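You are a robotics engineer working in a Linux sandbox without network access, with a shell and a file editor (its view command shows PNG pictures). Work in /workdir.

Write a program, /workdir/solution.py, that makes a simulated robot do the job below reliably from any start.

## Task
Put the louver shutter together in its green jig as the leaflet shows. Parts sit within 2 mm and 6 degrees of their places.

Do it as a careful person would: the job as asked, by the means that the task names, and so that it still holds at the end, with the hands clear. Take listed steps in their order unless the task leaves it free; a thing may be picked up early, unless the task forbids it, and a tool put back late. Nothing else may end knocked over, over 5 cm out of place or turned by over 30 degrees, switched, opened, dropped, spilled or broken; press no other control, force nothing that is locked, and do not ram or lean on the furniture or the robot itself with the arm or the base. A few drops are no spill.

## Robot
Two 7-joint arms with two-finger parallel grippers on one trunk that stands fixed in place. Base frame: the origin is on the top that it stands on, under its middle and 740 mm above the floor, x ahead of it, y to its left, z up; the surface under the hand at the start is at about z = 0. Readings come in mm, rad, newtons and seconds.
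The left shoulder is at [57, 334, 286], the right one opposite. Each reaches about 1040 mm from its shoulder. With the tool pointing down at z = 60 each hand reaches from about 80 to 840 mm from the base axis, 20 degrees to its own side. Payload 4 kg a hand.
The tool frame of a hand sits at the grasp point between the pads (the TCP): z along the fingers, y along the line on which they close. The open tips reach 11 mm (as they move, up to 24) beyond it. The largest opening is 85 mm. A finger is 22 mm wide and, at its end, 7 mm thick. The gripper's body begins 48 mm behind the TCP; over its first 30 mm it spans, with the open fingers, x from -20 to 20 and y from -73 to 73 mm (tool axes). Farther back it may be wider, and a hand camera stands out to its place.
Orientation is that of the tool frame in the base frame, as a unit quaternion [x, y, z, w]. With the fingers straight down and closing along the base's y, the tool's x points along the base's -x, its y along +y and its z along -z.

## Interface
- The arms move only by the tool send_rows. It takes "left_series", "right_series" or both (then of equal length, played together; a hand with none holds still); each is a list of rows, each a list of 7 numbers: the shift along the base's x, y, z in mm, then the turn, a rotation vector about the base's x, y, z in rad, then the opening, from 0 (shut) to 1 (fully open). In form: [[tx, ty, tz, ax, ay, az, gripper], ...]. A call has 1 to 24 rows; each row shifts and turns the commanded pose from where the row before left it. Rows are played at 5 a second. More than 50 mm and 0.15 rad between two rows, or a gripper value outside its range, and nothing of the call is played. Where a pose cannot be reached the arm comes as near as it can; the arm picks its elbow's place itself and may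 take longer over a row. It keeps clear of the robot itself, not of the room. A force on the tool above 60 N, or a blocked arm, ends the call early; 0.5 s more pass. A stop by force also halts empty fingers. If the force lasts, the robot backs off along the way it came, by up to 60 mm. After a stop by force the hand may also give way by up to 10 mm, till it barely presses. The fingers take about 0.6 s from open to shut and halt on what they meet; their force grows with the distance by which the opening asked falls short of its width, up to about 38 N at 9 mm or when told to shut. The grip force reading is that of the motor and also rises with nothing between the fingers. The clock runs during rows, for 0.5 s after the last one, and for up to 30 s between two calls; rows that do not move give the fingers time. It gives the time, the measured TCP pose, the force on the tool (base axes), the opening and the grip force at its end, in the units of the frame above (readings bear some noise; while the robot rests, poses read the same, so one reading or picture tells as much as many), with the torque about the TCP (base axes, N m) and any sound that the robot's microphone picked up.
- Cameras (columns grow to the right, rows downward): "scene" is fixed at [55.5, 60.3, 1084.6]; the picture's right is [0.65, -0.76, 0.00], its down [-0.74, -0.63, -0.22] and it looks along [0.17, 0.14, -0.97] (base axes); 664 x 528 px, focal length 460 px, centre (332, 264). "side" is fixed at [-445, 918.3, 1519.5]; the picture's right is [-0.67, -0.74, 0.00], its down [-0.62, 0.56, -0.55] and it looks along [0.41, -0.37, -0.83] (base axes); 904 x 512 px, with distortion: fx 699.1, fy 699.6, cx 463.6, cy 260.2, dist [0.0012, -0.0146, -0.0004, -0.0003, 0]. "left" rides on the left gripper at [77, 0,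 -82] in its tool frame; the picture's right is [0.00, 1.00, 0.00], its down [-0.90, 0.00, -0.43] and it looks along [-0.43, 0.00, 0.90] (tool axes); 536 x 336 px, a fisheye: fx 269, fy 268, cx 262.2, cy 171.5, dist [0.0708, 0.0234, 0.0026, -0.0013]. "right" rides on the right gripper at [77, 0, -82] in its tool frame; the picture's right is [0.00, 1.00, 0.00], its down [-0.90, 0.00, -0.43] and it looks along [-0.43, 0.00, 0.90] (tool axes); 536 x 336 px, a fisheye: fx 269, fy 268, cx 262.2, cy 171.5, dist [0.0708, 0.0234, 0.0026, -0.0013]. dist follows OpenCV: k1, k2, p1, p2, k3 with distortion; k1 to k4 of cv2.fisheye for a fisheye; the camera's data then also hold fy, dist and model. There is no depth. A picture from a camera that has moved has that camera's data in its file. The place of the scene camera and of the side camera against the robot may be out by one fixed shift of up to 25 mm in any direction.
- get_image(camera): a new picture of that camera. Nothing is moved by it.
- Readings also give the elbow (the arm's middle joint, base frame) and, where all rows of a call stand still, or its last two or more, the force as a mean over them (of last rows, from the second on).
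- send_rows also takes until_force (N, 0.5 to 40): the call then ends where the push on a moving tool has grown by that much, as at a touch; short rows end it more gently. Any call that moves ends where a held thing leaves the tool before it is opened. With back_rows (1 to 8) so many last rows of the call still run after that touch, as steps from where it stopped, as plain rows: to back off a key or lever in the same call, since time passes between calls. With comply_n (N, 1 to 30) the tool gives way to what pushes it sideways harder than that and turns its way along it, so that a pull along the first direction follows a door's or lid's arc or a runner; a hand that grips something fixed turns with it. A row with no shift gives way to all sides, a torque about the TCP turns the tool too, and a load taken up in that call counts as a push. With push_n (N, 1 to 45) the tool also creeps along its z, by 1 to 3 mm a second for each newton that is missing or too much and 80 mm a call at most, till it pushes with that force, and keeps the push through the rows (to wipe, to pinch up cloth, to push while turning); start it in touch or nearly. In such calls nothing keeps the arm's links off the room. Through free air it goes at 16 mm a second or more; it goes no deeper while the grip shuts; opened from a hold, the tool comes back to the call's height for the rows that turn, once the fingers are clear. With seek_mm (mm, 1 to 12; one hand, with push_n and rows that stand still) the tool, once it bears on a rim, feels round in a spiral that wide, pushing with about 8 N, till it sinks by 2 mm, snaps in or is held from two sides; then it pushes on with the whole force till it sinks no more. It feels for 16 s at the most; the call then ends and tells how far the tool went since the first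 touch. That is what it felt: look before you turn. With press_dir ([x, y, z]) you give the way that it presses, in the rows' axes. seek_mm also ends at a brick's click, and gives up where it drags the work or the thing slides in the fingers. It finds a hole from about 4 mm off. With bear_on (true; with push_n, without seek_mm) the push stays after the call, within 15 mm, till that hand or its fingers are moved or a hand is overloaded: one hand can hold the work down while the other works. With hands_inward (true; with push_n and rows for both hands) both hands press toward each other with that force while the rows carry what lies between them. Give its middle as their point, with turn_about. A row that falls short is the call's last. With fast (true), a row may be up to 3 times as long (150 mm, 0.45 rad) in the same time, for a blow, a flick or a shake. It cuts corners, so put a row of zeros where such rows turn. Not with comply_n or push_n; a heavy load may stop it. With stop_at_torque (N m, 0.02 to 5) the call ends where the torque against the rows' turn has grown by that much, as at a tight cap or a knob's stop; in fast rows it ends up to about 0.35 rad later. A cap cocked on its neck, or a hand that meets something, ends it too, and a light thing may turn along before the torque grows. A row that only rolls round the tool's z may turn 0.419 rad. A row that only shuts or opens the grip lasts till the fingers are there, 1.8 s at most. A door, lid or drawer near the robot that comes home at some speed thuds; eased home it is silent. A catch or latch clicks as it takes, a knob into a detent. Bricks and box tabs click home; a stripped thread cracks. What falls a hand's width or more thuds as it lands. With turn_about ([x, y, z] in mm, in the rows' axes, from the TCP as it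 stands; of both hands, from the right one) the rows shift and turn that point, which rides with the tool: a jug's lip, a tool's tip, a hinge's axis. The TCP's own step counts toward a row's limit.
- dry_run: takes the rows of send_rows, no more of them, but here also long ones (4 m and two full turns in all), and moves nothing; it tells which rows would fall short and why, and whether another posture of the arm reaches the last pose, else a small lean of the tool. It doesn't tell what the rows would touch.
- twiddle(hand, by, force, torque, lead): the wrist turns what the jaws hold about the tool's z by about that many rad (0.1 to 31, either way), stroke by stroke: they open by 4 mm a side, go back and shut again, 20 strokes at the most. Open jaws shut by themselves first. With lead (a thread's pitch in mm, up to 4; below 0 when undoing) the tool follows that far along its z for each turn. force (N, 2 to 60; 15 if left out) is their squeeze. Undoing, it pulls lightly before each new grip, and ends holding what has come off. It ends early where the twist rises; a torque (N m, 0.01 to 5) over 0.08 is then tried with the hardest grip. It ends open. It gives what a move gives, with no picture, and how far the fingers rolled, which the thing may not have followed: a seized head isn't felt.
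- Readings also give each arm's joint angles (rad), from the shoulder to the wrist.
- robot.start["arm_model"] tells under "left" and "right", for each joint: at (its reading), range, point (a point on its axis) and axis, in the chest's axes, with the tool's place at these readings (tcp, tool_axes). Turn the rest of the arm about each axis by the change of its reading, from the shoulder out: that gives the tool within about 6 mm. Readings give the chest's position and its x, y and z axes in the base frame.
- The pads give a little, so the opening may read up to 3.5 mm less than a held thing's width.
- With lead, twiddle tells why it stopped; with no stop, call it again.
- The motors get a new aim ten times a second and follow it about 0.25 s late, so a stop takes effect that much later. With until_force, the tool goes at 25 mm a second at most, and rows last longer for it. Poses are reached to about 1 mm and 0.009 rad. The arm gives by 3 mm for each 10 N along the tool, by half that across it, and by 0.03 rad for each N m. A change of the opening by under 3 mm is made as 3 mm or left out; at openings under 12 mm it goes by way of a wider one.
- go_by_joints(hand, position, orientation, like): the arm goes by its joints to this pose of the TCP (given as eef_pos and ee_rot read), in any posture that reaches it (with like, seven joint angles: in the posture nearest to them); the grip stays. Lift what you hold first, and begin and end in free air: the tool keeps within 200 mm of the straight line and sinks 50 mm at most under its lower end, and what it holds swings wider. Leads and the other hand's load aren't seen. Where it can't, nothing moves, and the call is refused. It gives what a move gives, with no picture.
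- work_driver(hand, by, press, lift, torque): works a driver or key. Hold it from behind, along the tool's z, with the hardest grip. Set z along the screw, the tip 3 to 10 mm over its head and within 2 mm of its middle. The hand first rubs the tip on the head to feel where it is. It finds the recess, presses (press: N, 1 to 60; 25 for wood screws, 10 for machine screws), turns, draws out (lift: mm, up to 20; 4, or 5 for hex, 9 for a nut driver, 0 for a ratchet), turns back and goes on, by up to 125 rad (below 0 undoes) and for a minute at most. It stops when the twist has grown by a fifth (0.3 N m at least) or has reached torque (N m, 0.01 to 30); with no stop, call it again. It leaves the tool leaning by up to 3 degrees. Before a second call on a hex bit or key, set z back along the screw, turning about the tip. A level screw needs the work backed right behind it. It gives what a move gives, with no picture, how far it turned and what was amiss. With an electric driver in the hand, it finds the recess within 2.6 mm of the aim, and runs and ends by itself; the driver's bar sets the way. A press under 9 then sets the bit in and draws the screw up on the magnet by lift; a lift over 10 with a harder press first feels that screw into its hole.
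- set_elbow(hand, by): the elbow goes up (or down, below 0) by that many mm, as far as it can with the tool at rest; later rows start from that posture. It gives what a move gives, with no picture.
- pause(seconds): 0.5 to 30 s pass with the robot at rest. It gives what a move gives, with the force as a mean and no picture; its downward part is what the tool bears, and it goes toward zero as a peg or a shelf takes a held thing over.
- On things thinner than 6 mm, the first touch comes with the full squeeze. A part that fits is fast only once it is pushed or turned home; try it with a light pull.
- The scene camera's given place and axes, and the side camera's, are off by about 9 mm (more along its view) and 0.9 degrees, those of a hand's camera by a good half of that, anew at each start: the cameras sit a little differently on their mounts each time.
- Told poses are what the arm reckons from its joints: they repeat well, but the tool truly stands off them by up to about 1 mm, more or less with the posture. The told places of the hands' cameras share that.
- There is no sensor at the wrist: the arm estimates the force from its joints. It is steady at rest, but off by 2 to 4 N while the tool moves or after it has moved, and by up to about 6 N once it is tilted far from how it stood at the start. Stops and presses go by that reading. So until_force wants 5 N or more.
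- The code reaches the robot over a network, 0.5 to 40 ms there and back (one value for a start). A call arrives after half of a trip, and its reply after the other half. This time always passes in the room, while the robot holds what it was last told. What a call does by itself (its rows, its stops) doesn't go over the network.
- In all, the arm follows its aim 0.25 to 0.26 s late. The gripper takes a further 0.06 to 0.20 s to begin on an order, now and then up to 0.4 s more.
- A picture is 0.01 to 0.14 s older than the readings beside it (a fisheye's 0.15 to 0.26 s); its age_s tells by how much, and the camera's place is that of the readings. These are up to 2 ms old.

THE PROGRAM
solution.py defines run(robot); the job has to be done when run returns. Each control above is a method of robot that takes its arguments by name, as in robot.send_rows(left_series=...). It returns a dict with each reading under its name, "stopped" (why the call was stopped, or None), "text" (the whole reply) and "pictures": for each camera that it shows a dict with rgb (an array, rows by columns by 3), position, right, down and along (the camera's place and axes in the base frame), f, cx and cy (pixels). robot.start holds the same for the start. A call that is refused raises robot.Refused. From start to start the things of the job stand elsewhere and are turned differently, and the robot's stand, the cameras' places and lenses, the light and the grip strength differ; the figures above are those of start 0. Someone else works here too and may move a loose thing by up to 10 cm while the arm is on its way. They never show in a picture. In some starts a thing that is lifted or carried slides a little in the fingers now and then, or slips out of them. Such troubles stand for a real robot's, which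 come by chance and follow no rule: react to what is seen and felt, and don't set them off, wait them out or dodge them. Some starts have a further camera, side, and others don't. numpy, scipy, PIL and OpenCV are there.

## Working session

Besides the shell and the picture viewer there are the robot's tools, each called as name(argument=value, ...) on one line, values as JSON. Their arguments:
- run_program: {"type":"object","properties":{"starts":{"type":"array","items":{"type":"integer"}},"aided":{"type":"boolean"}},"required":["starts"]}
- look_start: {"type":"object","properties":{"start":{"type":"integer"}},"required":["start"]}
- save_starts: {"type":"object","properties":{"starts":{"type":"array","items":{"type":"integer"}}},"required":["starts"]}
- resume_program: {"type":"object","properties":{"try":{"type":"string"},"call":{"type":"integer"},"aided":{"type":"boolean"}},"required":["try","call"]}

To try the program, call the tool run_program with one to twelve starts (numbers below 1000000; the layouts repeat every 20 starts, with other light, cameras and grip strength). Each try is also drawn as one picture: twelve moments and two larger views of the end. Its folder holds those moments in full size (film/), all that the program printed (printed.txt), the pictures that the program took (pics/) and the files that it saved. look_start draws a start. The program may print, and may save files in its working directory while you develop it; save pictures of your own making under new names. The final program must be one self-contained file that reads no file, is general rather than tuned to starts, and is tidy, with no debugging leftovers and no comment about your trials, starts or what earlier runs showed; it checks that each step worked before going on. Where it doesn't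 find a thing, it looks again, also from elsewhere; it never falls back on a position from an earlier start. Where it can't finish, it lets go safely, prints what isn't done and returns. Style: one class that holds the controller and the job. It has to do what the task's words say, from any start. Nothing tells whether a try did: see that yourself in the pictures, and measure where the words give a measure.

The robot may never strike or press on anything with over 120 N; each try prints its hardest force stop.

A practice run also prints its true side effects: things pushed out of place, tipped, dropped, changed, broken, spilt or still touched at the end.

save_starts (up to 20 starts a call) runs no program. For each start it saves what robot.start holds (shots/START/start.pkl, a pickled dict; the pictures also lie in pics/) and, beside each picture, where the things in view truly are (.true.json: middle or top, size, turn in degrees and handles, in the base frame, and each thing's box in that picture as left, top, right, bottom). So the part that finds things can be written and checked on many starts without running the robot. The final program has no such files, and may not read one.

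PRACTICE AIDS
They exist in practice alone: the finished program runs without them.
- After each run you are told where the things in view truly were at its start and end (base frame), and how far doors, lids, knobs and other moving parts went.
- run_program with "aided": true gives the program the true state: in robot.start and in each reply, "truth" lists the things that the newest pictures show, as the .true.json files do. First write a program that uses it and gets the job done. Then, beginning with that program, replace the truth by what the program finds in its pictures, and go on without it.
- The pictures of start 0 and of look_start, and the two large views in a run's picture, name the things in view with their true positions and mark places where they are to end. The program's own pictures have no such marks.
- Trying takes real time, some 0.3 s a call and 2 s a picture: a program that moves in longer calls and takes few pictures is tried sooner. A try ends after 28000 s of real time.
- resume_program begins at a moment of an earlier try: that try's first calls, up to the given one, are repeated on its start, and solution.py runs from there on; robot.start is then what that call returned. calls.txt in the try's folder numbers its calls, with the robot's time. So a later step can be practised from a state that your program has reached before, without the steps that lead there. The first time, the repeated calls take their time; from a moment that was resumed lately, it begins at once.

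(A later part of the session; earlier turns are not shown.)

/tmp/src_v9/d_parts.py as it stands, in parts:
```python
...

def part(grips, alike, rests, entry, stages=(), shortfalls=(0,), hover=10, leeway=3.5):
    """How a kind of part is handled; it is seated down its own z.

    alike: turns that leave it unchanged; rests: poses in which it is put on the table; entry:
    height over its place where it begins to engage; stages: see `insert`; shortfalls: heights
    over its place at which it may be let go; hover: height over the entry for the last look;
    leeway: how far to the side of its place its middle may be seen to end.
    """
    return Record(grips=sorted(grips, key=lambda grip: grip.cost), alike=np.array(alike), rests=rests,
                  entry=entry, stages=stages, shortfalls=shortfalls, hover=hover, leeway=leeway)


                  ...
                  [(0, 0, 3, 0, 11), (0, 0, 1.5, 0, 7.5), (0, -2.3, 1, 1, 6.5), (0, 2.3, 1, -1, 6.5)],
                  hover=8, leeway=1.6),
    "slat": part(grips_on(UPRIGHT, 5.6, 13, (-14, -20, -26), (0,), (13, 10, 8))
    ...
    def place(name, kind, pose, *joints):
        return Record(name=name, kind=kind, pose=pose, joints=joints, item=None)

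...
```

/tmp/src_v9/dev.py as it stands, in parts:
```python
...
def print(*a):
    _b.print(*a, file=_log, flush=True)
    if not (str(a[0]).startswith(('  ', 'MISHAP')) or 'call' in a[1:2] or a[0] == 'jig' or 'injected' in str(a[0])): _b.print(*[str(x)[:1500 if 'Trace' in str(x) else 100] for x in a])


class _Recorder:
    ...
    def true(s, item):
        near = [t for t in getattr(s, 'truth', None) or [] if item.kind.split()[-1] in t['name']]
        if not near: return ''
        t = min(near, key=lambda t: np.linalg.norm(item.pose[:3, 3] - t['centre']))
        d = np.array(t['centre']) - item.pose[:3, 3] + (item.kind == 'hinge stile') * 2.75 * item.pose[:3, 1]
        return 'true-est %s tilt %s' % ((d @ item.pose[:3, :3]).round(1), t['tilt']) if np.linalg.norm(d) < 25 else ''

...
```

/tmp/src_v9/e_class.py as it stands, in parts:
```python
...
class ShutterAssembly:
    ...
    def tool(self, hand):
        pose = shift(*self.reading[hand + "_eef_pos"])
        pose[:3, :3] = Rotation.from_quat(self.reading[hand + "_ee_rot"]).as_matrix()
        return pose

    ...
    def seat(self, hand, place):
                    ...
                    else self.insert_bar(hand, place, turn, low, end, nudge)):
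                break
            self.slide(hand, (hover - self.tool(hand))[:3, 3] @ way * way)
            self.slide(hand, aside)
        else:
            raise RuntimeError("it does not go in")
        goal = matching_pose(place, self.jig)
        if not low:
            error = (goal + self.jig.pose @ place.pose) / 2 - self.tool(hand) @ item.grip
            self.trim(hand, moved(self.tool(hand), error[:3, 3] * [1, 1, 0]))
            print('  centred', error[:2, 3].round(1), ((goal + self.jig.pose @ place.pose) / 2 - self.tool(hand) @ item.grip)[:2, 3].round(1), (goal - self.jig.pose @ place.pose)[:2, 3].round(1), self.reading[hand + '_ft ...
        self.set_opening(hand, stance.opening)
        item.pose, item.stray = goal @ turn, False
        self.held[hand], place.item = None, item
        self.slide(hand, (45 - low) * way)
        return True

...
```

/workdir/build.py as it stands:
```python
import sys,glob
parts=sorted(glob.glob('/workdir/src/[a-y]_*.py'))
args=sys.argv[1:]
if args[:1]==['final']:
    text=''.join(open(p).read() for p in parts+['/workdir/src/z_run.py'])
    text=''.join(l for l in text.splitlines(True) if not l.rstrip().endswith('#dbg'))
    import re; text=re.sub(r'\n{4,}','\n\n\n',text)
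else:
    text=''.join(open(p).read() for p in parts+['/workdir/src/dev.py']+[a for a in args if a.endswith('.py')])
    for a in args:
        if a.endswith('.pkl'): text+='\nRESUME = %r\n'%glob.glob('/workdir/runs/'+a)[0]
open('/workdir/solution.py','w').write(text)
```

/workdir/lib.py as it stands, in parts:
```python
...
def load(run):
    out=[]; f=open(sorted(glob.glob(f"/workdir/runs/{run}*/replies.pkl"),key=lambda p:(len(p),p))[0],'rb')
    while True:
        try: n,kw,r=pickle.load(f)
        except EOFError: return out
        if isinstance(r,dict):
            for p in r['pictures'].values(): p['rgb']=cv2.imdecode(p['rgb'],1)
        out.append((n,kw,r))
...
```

```bash
cd /workdir; ls shots/9 shots/9/pics; python3 - <<'E'
import json,glob
for s in (9,29,49,1009):
    for f in sorted(glob.glob(f'shots/{s}/pics/*scene*.true.json')):
        d=json.load(open(f))
        L=d if isinstance(d,list) else d.get('things',d)
        for t in L[:3]: print(s,t)
        print([ (t.get('name'), t.get('middle') or t.get('top')) for t in L if 'jig' in t.get('name','')])
E
tail -5 runs/048_start109/calls.txt; cat src/dev.py
```

```text
shots/9:
pics
start.pkl

shots/9/pics:
000_left.json
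000_left.png
000_left.true.json
000_right.json
000_right.png
000_right.true.json
000_scene.json
000_scene.png
000_scene.true.json
000_side.json
000_side.png
000_side.true.json
9 {'name': 'hinge stile', 'centre': [338.0, 385.0, 14.0], 'size': [300.0, 40.0, 28.0], 'yaw': -178.0, 'tilt': 0, 'foot_top_z': [0.0, 28.0], 'box': [325, 172, 437, 233]}
9 {'name': 'plain stile', 'centre': [366.0, 469.0, 14.0], 'size': [300.0, 34.0, 28.0], 'yaw': 175.0, 'tilt': 0, 'foot_top_z': [0.0, 28.0], 'box': [353, 143, 459, 215]}
9 {'name': 'shutter rail', 'centre': [430.0, -127.0, 14.0], 'size': [40.0, 190.0, 28.0], 'yaw': 5.0, 'tilt': 0, 'foot_top_z': [0.0, 28.0], 'box': [293, 359, 340, 441]}
[]
29 {'name': 'hinge stile', 'centre': [338.0, 385.0, 14.0], 'size': [300.0, 40.0, 28.0], 'yaw': -178.0, 'tilt': 0, 'foot_top_z': [0.0, 28.0], 'box': [322, 174, 424, 245]}
29 {'name': 'plain stile', 'centre': [366.0, 469.0, 14.0], 'size': [300.0, 34.0, 28.0], 'yaw': 175.0, 'tilt': 0, 'foot_top_z': [0.0, 28.0], 'box': [369, 171, 449, 229]}
29 {'name': 'shutter rail', 'centre': [430.0, -128.0, 14.0], 'size': [40.0, 190.0, 28.0], 'yaw': 5.0, 'tilt': 0, 'foot_top_z': [0.0, 28.0], 'box': [262, 359, 317, 440]}
[]
49 {'name': 'hinge stile', 'centre': [338.0, 385.0, 14.0], 'size': [300.0, 40.0, 28.0], 'yaw': -178.0, 'tilt': 0, 'foot_top_z': [0.0, 28.0], 'box': [223, 148, 258, 309]}
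49 {'name': 'plain stile', 'centre': [366.0, 469.0, 14.0], 'size': [300.0, 34.0, 28.0], 'yaw': 175.0, 'tilt': 0, 'foot_top_z': [0.0, 28.0], 'box': [166, 131, 224, 290]}
49 {'name': 'shutter rail', 'centre': [430.0, -128.0, 14.0], 'size': [40.0, 190.0, 28.0], 'yaw': 5.0, 'tilt': 0, 'foot_top_z': [0.0, 28.0], 'box': [476, 182, 586, 209]}
[]
1009 {'name': 'hinge stile', 'centre': [338.0, 385.0, 14.0], 'size': [300.0, 40.0, 28.0], 'yaw': -178.0, 'tilt': 0, 'foot_top_z': [0.0, 28.0], 'box': [327, 141, 442, 230]}
1009 {'name': 'plain stile', 'centre': [366.0, 469.0, 14.0], 'size': [300.0, 34.0, 28.0], 'yaw': 175.0, 'tilt': 0, 'foot_top_z': [0.0, 28.0], 'box': [365, 118, 471, 215]}
1009 {'name': 'shutter rail', 'centre': [430.0, -127.0, 14.0], 'size': [40.0, 190.0, 28.0], 'yaw': 5.0, 'tilt': 0, 'foot_top_z': [0.0, 28.0], 'box': [223, 342, 296, 433]}
[]
695 1057.7 s get_image
696 1058.6 s send_rows
697 1059.3 s send_rows
698 1065.0 s send_rows
699 1066.1 s send_rows


# ======== development harness (not part of the final file)
import pickle as _pickle, time as _time, traceback as _tb


import builtins as _b
_log = open('log.txt', 'w')


def print(*a):
    _b.print(*a, file=_log, flush=True)
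    if not (str(a[0]).startswith(('  ', 'MISHAP')) or 'call' in a[1:2] or a[0] == 'jig' or 'injected' in str(a[0])): _b.print(*[str(x)[:1500 if 'Trace' in str(x) else 100] for x in a])


class _Recorder:
    def __init__(s, robot):
        s._r = robot; s.start = robot.start; s.Refused = robot.Refused; s.n = 0; s.t0 = _time.time(); s.truth = None
        s._f = open('replies.pkl', 'wb'); s._dump('start', {}, robot.start)

    def _dump(s, name, kw, r):
        if isinstance(r, dict):
            r = dict(r)
            r['pictures'] = {k: dict(p, rgb=cv2.imencode('.png', p['rgb'])[1]) for k, p in (r.get('pictures') or {}).items() if k in HANDS}
        _pickle.dump((name, kw, r), s._f); s._f.flush()

    def true(s, item):
        near = [t for t in getattr(s, 'truth', None) or [] if item.kind.split()[-1] in t['name']]
        if not near: return ''
        t = min(near, key=lambda t: np.linalg.norm(item.pose[:3, 3] - t['centre']))
        d = np.array(t['centre']) - item.pose[:3, 3] + (item.kind == 'hinge stile') * 2.75 * item.pose[:3, 1]
        return 'true-est %s tilt %s' % ((d @ item.pose[:3, :3]).round(1), t['tilt']) if np.linalg.norm(d) < 25 else ''

    def checkpoint(s, job):
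        _pickle.dump({k: v for k, v in vars(job).items() if k not in ('robot', 'troubles', 'reading', 'follow', 'grasp')}, open('state_%03d.pkl' % s.n, 'wb'))

    def mishap(s, job):
        s.checkpoint(job); kinds = set(job.missing()) | {i.kind for i in job.held.values() if i}
        print('MISHAP at call', s.n, job.active, pv(job.tool(job.active)), kinds)

    def __getattr__(s, name):
        f = getattr(s._r, name)
        def call(**kw):
            try:
                r = f(**kw)
            except s.Refused as e:
                s._dump(name, kw, 'REFUSED ' + str(e)); print('REFUSED', name, e); raise
            s.n += 1; s._dump(name, kw, r); s.truth = r.get('truth')
            if r.get('stopped'): print('   [%d]' % s.n, r['stopped'][:90])
            return r
        return call


def run(robot):
    rec = _Recorder(robot)
    if 'RESUME' in globals():
        job = ShutterAssembly.__new__(ShutterAssembly)
        vars(job).update({'tried': [], 'losses': {}, 'focus': None, **_pickle.load(open(RESUME, 'rb'))}, robot=rec, reading=robot.start, troubles=(RuntimeError, ValueError, robot.Refused))
        rec.n = int(RESUME.split('_')[-1][:-4])
        if 'left_eef_pos' not in job.reading:
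            job.reading = rec.pause(seconds=0.5)
    else:
        job = ShutterAssembly(rec)
    try:
        experiment(job) if 'experiment' in globals() else job.run()
    except Exception:
        print(_tb.format_exc())
    print('calls', rec.n, 'real', round(_time.time() - rec.t0), 'cpu', round(_time.process_time()), 'robot t', job.reading['t'])
```

```bash
cd /workdir; grep -n "AIM_STEP =" solution.py; for r in runs/04[345]_*; do awk -v r=$r '/^cover [12] call/{c=1} c&&/centred/{ce=$0} c&&/confirm/{print r, ce, $0; c=0}' $r/log.txt 2>/dev/null; done | cut -c1-220 | sed 's/runs\///' | head -70
```

```text
324:AIM_STEP = np.repeat([0.9, np.radians(0.5)], 3)
044_start74   centred [0.6 0.5] [-0.4  0.4] [ 0.8 -0.8] [-1.3, -0.1, 5.8]   confirm 0.94 (0.4 0.5 0.7 | 0.0 0.2 0.5) [1.6 1.2] 
044_start74   centred [ 0.  -0.3] [ 0.  -0.3] [-0.2 -1. ] [-0.3, 1.9, 6.2]   confirm 0.93 (0.3 0.0 0.6 | -0.0 0.2 0.3) [0.9 1.1] 
044_start75   centred [-0.   0.7] [0.2 0.3] [ 0.6 -0.6] [2.6, 1.0, 2.8]   confirm 0.94 (0.9 -0.0 0.4 | 0.1 -0.0 0.5) [1.8 0.5] 
044_start75   centred [ 0.1 -1. ] [-0.2 -0.5] [-0.4 -0.5] [2.4, 4.1, 5.7]   confirm 0.92 (0.6 -0.3 0.7 | -0.0 0.2 0.1) [0.2 1.3] 
044_start76   centred [-0.6  1. ] [-0.2  0.4] [ 0.6 -1.4] [0.7, -1.1, 3.3]   confirm 0.94 (1.2 0.2 1.1 | 0.0 0.2 0.0) [0.6 1.6] 
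044_start76   centred [0.1 0.7] [-0.2  0.1] [-0.2 -1. ] [-0.6, 0.1, 5.8]   confirm 0.91 (0.4 -0.5 0.8 | -0.0 0.2 0.2) [0.7 1.4] 
044_start77   centred [-0.3  0.6] [-0.2  0.5] [ 0.6 -1.6] [1.8, -0.7, 1.2]   confirm 0.93 (0.8 0.3 0.7 | 0.0 0.1 0.1) [0.8 0.9] 
044_start77   centred [0.1 0.6] [0.3 0.5] [-0. -1.] [0.3, -1.7, 4.5]   confirm 0.92 (0.9 -0.3 0.5 | 0.0 0.2 0.2) [0.7 1.2] 
044_start78   centred [0.1 0.6] [-0.3  0.1] [ 0.4 -1.5] [0.1, -0.6, 4.8]   confirm 0.93 (0.9 0.4 0.6 | 0.0 0.1 -0.1) [0.6 0.7] 
044_start78   centred [0.1 0.1] [0.1 0.1] [-0.1  0.2] [0.3, -1.2, 3.4]   confirm 0.91 (-0.3 -0.0 1.8 | -0.0 0.6 0.3) [1.1 3.3] 
044_start79   centred [0.7 0.4] [-0.2 -0.7] [ 0.9 -1.4] [-0.3, -0.7, 3.0]   confirm 0.93 (0.3 0.8 1.1 | 0.0 0.2 0.1) [1.1 1.5] 
044_start79   centred [ 0.6 -0.2] [ 0.4 -0.1] [-0.3 -0.3] [-1.2, 0.2, 5.2]   confirm 0.9 (-0.1 -0.5 1.2 | -0.1 0.3 -0.3) [1.  2.2] 
044_start80   centred [0.2 0.6] [0.1 0.5] [ 0.5 -1.2] [-0.4, 0.0, 5.2]   confirm 0.94 (1.3 -0.1 1.0 | 0.0 0.1 0.1) [0.7 1.3] 
044_start80   centred [ 0.3 -0.3] [ 0.3 -0.3] [-0.3  0. ] [1.3, -1.1, 2.4]   confirm 0.92 (-0.7 -0.3 0.7 | -0.0 0.1 -0.3) [0.6 0.9] 
044_start81   centred [0.5 0.2] [0.5 0.2] [ 1.1 -1. ] [-3.4, 1.1, 4.8]   confirm 0.94 (0.7 0.0 0.6 | 0.1 0.3 0.2) [1.8 1.3] 
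044_start81   centred [-0.9  0.1] [0.1 0.3] [ 0.2 -0.7] [0.9, 2.2, 4.7]   confirm 0.92 (0.7 0.2 0.8 | 0.0 0.3 0.3) [0.2 1.5] 
045_start82   centred [0.6 0.5] [-0.  -0.6] [ 0.5 -1.5] [-0.4, -2.3, 3.9]   confirm 0.94 (-0.1 0.0 0.4 | 0.0 0.1 0.5) [1.8 0.7] 
045_start82   centred [0.4 0.9] [0.4 0.1] [-0.  -0.1] [-0.3, -3.2, 4.0]   confirm 0.93 (-0.0 -0.3 0.5 | -0.0 0.3 0.1) [0.4 1.4] 
045_start83   centred [-0.2  0.8] [-0.3  0.5] [ 0.5 -1.6] [1.2, -1.4, 3.9]   confirm 0.93 (1.5 0.6 1.0 | 0.0 0.1 0.4) [1.  1.2] 
045_start83   centred [-0.3  0.1] [-0.3  0.1] [ 0.2 -0.7] [-0.6, -1.9, 4.5]   confirm 0.93 (0.4 0.4 0.9 | -0.0 0.2 0.3) [1.3 1.5] 
045_start84   centred [-0.7  0. ] [-0.5  0.2] [ 0.6 -0.9] [0.8, 1.6, 7.7]   confirm 0.94 (0.5 0.5 0.7 | 0.0 0.1 0.4) [1.1 1.1] 
045_start84   centred [ 0.3 -0.1] [ 0.3 -0.1] [ 0.1 -0.9] [1.6, 0.5, 1.8]   confirm 0.92 (0.5 -0.2 0.9 | -0.0 0.2 0.2) [1.  1.5] 
045_start85   centred [-0.2  0.6] [-0.1  0.1] [-0.7 -0.9] [1.9, -2.7, 3.2]   confirm 0.94 (0.0 -0.7 0.8 | 0.0 0.3 0.2) [0.9 1.5] 
045_start85   centred [0.5 0.8] [0.2 0.5] [-0.4 -1. ] [1.5, 0.9, 1.2]   confirm 0.93 (0.5 0.2 1.3 | -0.1 0.2 0.2) [1.  1.9] 
045_start86   centred [-0.2  0.6] [0.2 0.1] [ 0.5 -1.6] [-1.5, -1.6, 3.3]   confirm 0.94 (0.9 -0.1 0.7 | 0.0 0.3 0.1) [0.7 1.6] 
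045_start86   centred [0.4 1.2] [0.3 0.1] [-0.3 -1. ] [-0.3, -0.9, 3.5]   confirm 0.93 (0.5 -0.6 1.1 | 0.0 0.2 -0.4) [1.5 1.6] 
045_start87   centred [0.8 1.5] [ 0.3 -0.1] [ 1.2 -1.4] [0.3, -1.8, 5.7]   confirm 0.94 (0.6 0.7 0.6 | 0.0 0.1 0.6) [1.8 0.9] 
045_start87   centred [ 0.4 -0.5] [ 0.4 -0.5] [-0.  -0.9] [0.8, 0.3, 6.8]   confirm 0.93 (-0.1 -0.5 0.5 | 0.0 0.1 0.5) [1.5 0.8] 
045_start88   centred [-0.9 -0.5] [-0.3  0.2] [ 0.2 -1.3] [-3.6, 0.1, 4.9]   confirm 0.93 (1.1 0.3 1.1 | 0.0 0.1 -0.1) [0.8 1.2] 
045_start88   centred [-0.2 -0.2] [-0.2 -0.2] [-0.3  0.1] [0.1, 2.2, 4.1]   confirm 0.92 (-0.2 0.1 0.7 | -0.1 0.2 -0.3) [1.4 1.3] 
045_start89   centred [ 0.1 -0.1] [ 0.1 -0.1] [ 0.6 -0.5] [-2.9, 2.9, 3.9]   confirm 0.92 (0.6 0.2 2.1 | 0.1 0.5 0.4) [1.3 3.4] 
045_start89   centred [1.2 0.1] [0.2 0.1] [-0.4  0.2] [-2.2, 0.9, 5.0]   confirm 0.86 (0.0 -0.4 1.5 | 0.0 0.3 0.5) [1.4 2.3] 
045_start90   centred [-1.   0.4] [-0.3 -0.2] [ 0.7 -0.7] [0.5, 0.2, 2.4]   confirm 0.93 (-0.1 0.4 1.0 | 0.1 0.2 0.3) [1.  1.5] 
045_start90   centred [0.1 0.1] [0.1 0.1] [-0.2 -0.1] [0.4, 0.8, 1.6]   confirm 0.92 (0.9 -0.1 1.1 | -0.0 0.3 -0.1) [0.8 1.9] 
045_start91   centred [-0.3  0.4] [-0.3  0.4] [ 0.4 -1.5] [-0.2, -2.2, 3.6]   confirm 0.93 (1.1 0.4 1.1 | 0.1 0.2 0.2) [0.6 1.6] 
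045_start91   centred [-0.5  0.1] [-0.5  0.1] [ 0.2 -1.1] [-1.1, -1.5, 3.3]   confirm 0.92 (0.5 0.7 1.3 | 0.0 0.4 0.1) [0.7 2.3] 
045_start92   centred [-0.6  0.7] [0.1 0.3] [ 0.4 -0.6] [1.4, -0.1, 2.4]   confirm 0.93 (0.3 0.1 1.0 | 0.1 0.2 0.6) [1.9 1.5] 
045_start92   centred [0.1 1. ] [ 0.2 -0.3] [ 0.1 -0.6] [0.1, -0.7, 6.7]   confirm 0.92 (0.6 0.2 1.0 | -0.0 0.4 0.3) [0.3 2. ] 
045_start93   centred [-1.1  0.9] [-0.  -0.1] [ 0.7 -1.6] [-2.2, -0.3, 2.5]   confirm 0.93 (1.0 -0.1 1.0 | -0.0 0.4 0.2) [1.4 2. ] 
045_start93   centred [ 0.1 -0.1] [ 0.1 -0.1] [-0.2 -0. ] [0.7, -0.3, 5.4]   confirm 0.91 (-0.3 0.0 1.2 | -0.0 0.4 0.2) [0.3 2.2] 
```

```bash
cd /workdir; cat lib.py one.py; ls runs/048_start109/pics | tail -12; ls runs/048_start109/pics | wc -l; cat runs/048_start109/pics/$(ls runs/048_start109/pics | tail -2 | head -1)
```

```text
import glob,pickle,sys,time
_time=time
for _p in sorted(glob.glob('/workdir/src/[a-y]_*.py')): exec(compile(open(_p).read(),_p,'exec'))
np.set_printoptions(precision=2,suppress=True,linewidth=170)
def load(run):
    out=[]; f=open(sorted(glob.glob(f"/workdir/runs/{run}*/replies.pkl"),key=lambda p:(len(p),p))[0],'rb')
    while True:
        try: n,kw,r=pickle.load(f)
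        except EOFError: return out
        if isinstance(r,dict):
            for p in r['pictures'].values(): p['rgb']=cv2.imdecode(p['rgb'],1)
        out.append((n,kw,r))
class End(Exception): pass
class Replay:
    class Refused(Exception): pass
    def __init__(s,run,stop=None): s.log=load(run); s.start=s.log[0][2]; s.n=0; s.stop=stop
    def checkpoint(s,job): pass
    def mishap(s,job): pass
    def true(s,item): return ''
    def __getattr__(s,name):
        def call(**kw):
            if s.n+1>=len(s.log) or s.n==s.stop: raise End()
            s.n+=1; n,k,r=s.log[s.n]
            if n!=name: raise End(f'diverged at {s.n}: {n} vs {name}')
            if isinstance(r,str): raise s.Refused(r)
            return r
        return call
def pv(p):
    return '(%.1f %.1f %.1f | %.1f %.1f %.1f)'%(*p[:3,3],*Rotation.from_matrix(p[:3,:3]).as_euler('xyz',degrees=True))
def draw(view,items,others=(),s=2,crop=None):
    im=cv2.resize(view.rgb[...,::-1].astype(np.uint8),None,fx=s,fy=s,interpolation=cv2.INTER_CUBIC)
    edge=cv2.Canny(cv2.resize((view.clear>.99).astype(np.uint8)*255,None,fx=s,fy=s),50,100)>0; im[edge]=(255,0,0)
    for m in match_all([view],list(items),list(others),2):
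        px=project(view,transform(m.item.pose,m.points))
        for a,w,e in zip(px,m.weights,m.error):
            cv2.circle(im,tuple(np.round((a+.5)*s-.5).astype(int)),1 if s>2 else 0,(0,255,255) if w>0 and abs(e)<1.2 else (255,0,255),-1)
    return im
# rebuild the job and a view at one picture of a run
from lib import *
def at(run,call):
    log=load(run); d=sorted(glob.glob(f'runs/{run}*/'),key=len)[0]
    num=lambda f:int(f.split('_')[-1][:-4]); f=max((f for f in glob.glob(d+'state_*.pkl') if num(f)<=call),key=num)
    job=ShutterAssembly.__new__(ShutterAssembly); vars(job).update({'tried':[],'losses':{},**pickle.load(open(f,'rb'))})
    class R:
        def pause(s,**k): return log[s.i-1][2]
        def get_image(s,**k): return log[s.i][2]
        def true(s,i): return ''
    job.robot=R()
    def view(i):
        assert log[i][0]=='get_image',[j for j in range(max(i-15,0),min(i+15,len(log))) if log[j][0]=='get_image']
        job.robot.i=i; return job.picture(log[i][1]['camera'])
    return job,log,view
706_left.json
706_left.png
709_left.json
709_left.png
716_left.json
716_left.png
721_left.json
721_left.png
743_left.json
743_left.png
748_left.json
748_left.png
224
{"position": [259.1, 31.2, 180.8], "right": [-1.0, -0.0073, -0.0025], "down": [-0.0077, 0.9008, 0.4342], "along": [-0.0009, 0.4342, -0.9008], "f": 269.0, "cx": 262.2, "cy": 171.5, "fy": 268.0, "dist": [0.0708, 0.0234, 0.0026, -0.0013], "model": "fisheye", "age_s": 0.23}
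```

```bash
cd /workdir; cp -r src /tmp/src_v10 && python3 - <<'E'
import re
p='src/d_parts.py'; s=open(p).read()
s=s.replace('''def part(grips, alike, rests, entry, stages=(), shortfalls=(0,), hover=10, leeway=3.5):''','''def part(grips, alike, rests, entry, stages=(), shortfalls=(0,), hover=10, centring=0.5, leeway=3.5):''')
s=s.replace('''    over its place at which it may be let go; hover: height over the entry for the last look;
    leeway: how far''','''    over its place at which it may be let go; hover: height over the entry for the last look;
    centring: how much the jig counts against the neighbouring parts for where it is let go;
    leeway: how far''')
s=s.replace('''                  entry=entry, stages=stages, shortfalls=shortfalls, hover=hover, leeway=leeway)''','''                  entry=entry, stages=stages, shortfalls=shortfalls, hover=hover, centring=centring, leeway=leeway)''')
s=s.replace("hover=8, leeway=1.6)","hover=8, centring=1.0, leeway=1.6)")
open(p,'w').write(s)
p='src/e_class.py'; s=open(p).read()
old='''            error = (goal + self.jig.pose @ place.pose) / 2 - self.tool(hand) @ item.grip
'''
assert old in s
s=s.replace(old,'''            error = goal + kind.centring * (self.jig.pose @ place.pose - goal) - self.tool(hand) @ item.grip
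''')
open(p,'w').write(s)
E
python3 build.py final && awk 'length>120' solution.py; python3 -c "import solution"; diff /tmp/final_v3.py solution.py; cp solution.py /tmp/final_v4.py
```

```text
903c903
< def part(grips, alike, rests, entry, stages=(), shortfalls=(0,), hover=10, leeway=3.5):
---
> def part(grips, alike, rests, entry, stages=(), shortfalls=(0,), hover=10, centring=0.5, leeway=3.5):
908a909
>     centring: how much the jig counts against the neighbouring parts for where it is let go;
912c913
<                   entry=entry, stages=stages, shortfalls=shortfalls, hover=hover, leeway=leeway)
---
>                   entry=entry, stages=stages, shortfalls=shortfalls, hover=hover, centring=centring, leeway=leeway)
943c944
<                   hover=8, leeway=1.6),
---
>                   hover=8, centring=1.0, leeway=1.6),
1822c1823
<             error = (goal + self.jig.pose @ place.pose) / 2 - self.tool(hand) @ item.grip
---
>             error = goal + kind.centring * (self.jig.pose @ place.pose - goal) - self.tool(hand) @ item.grip
```

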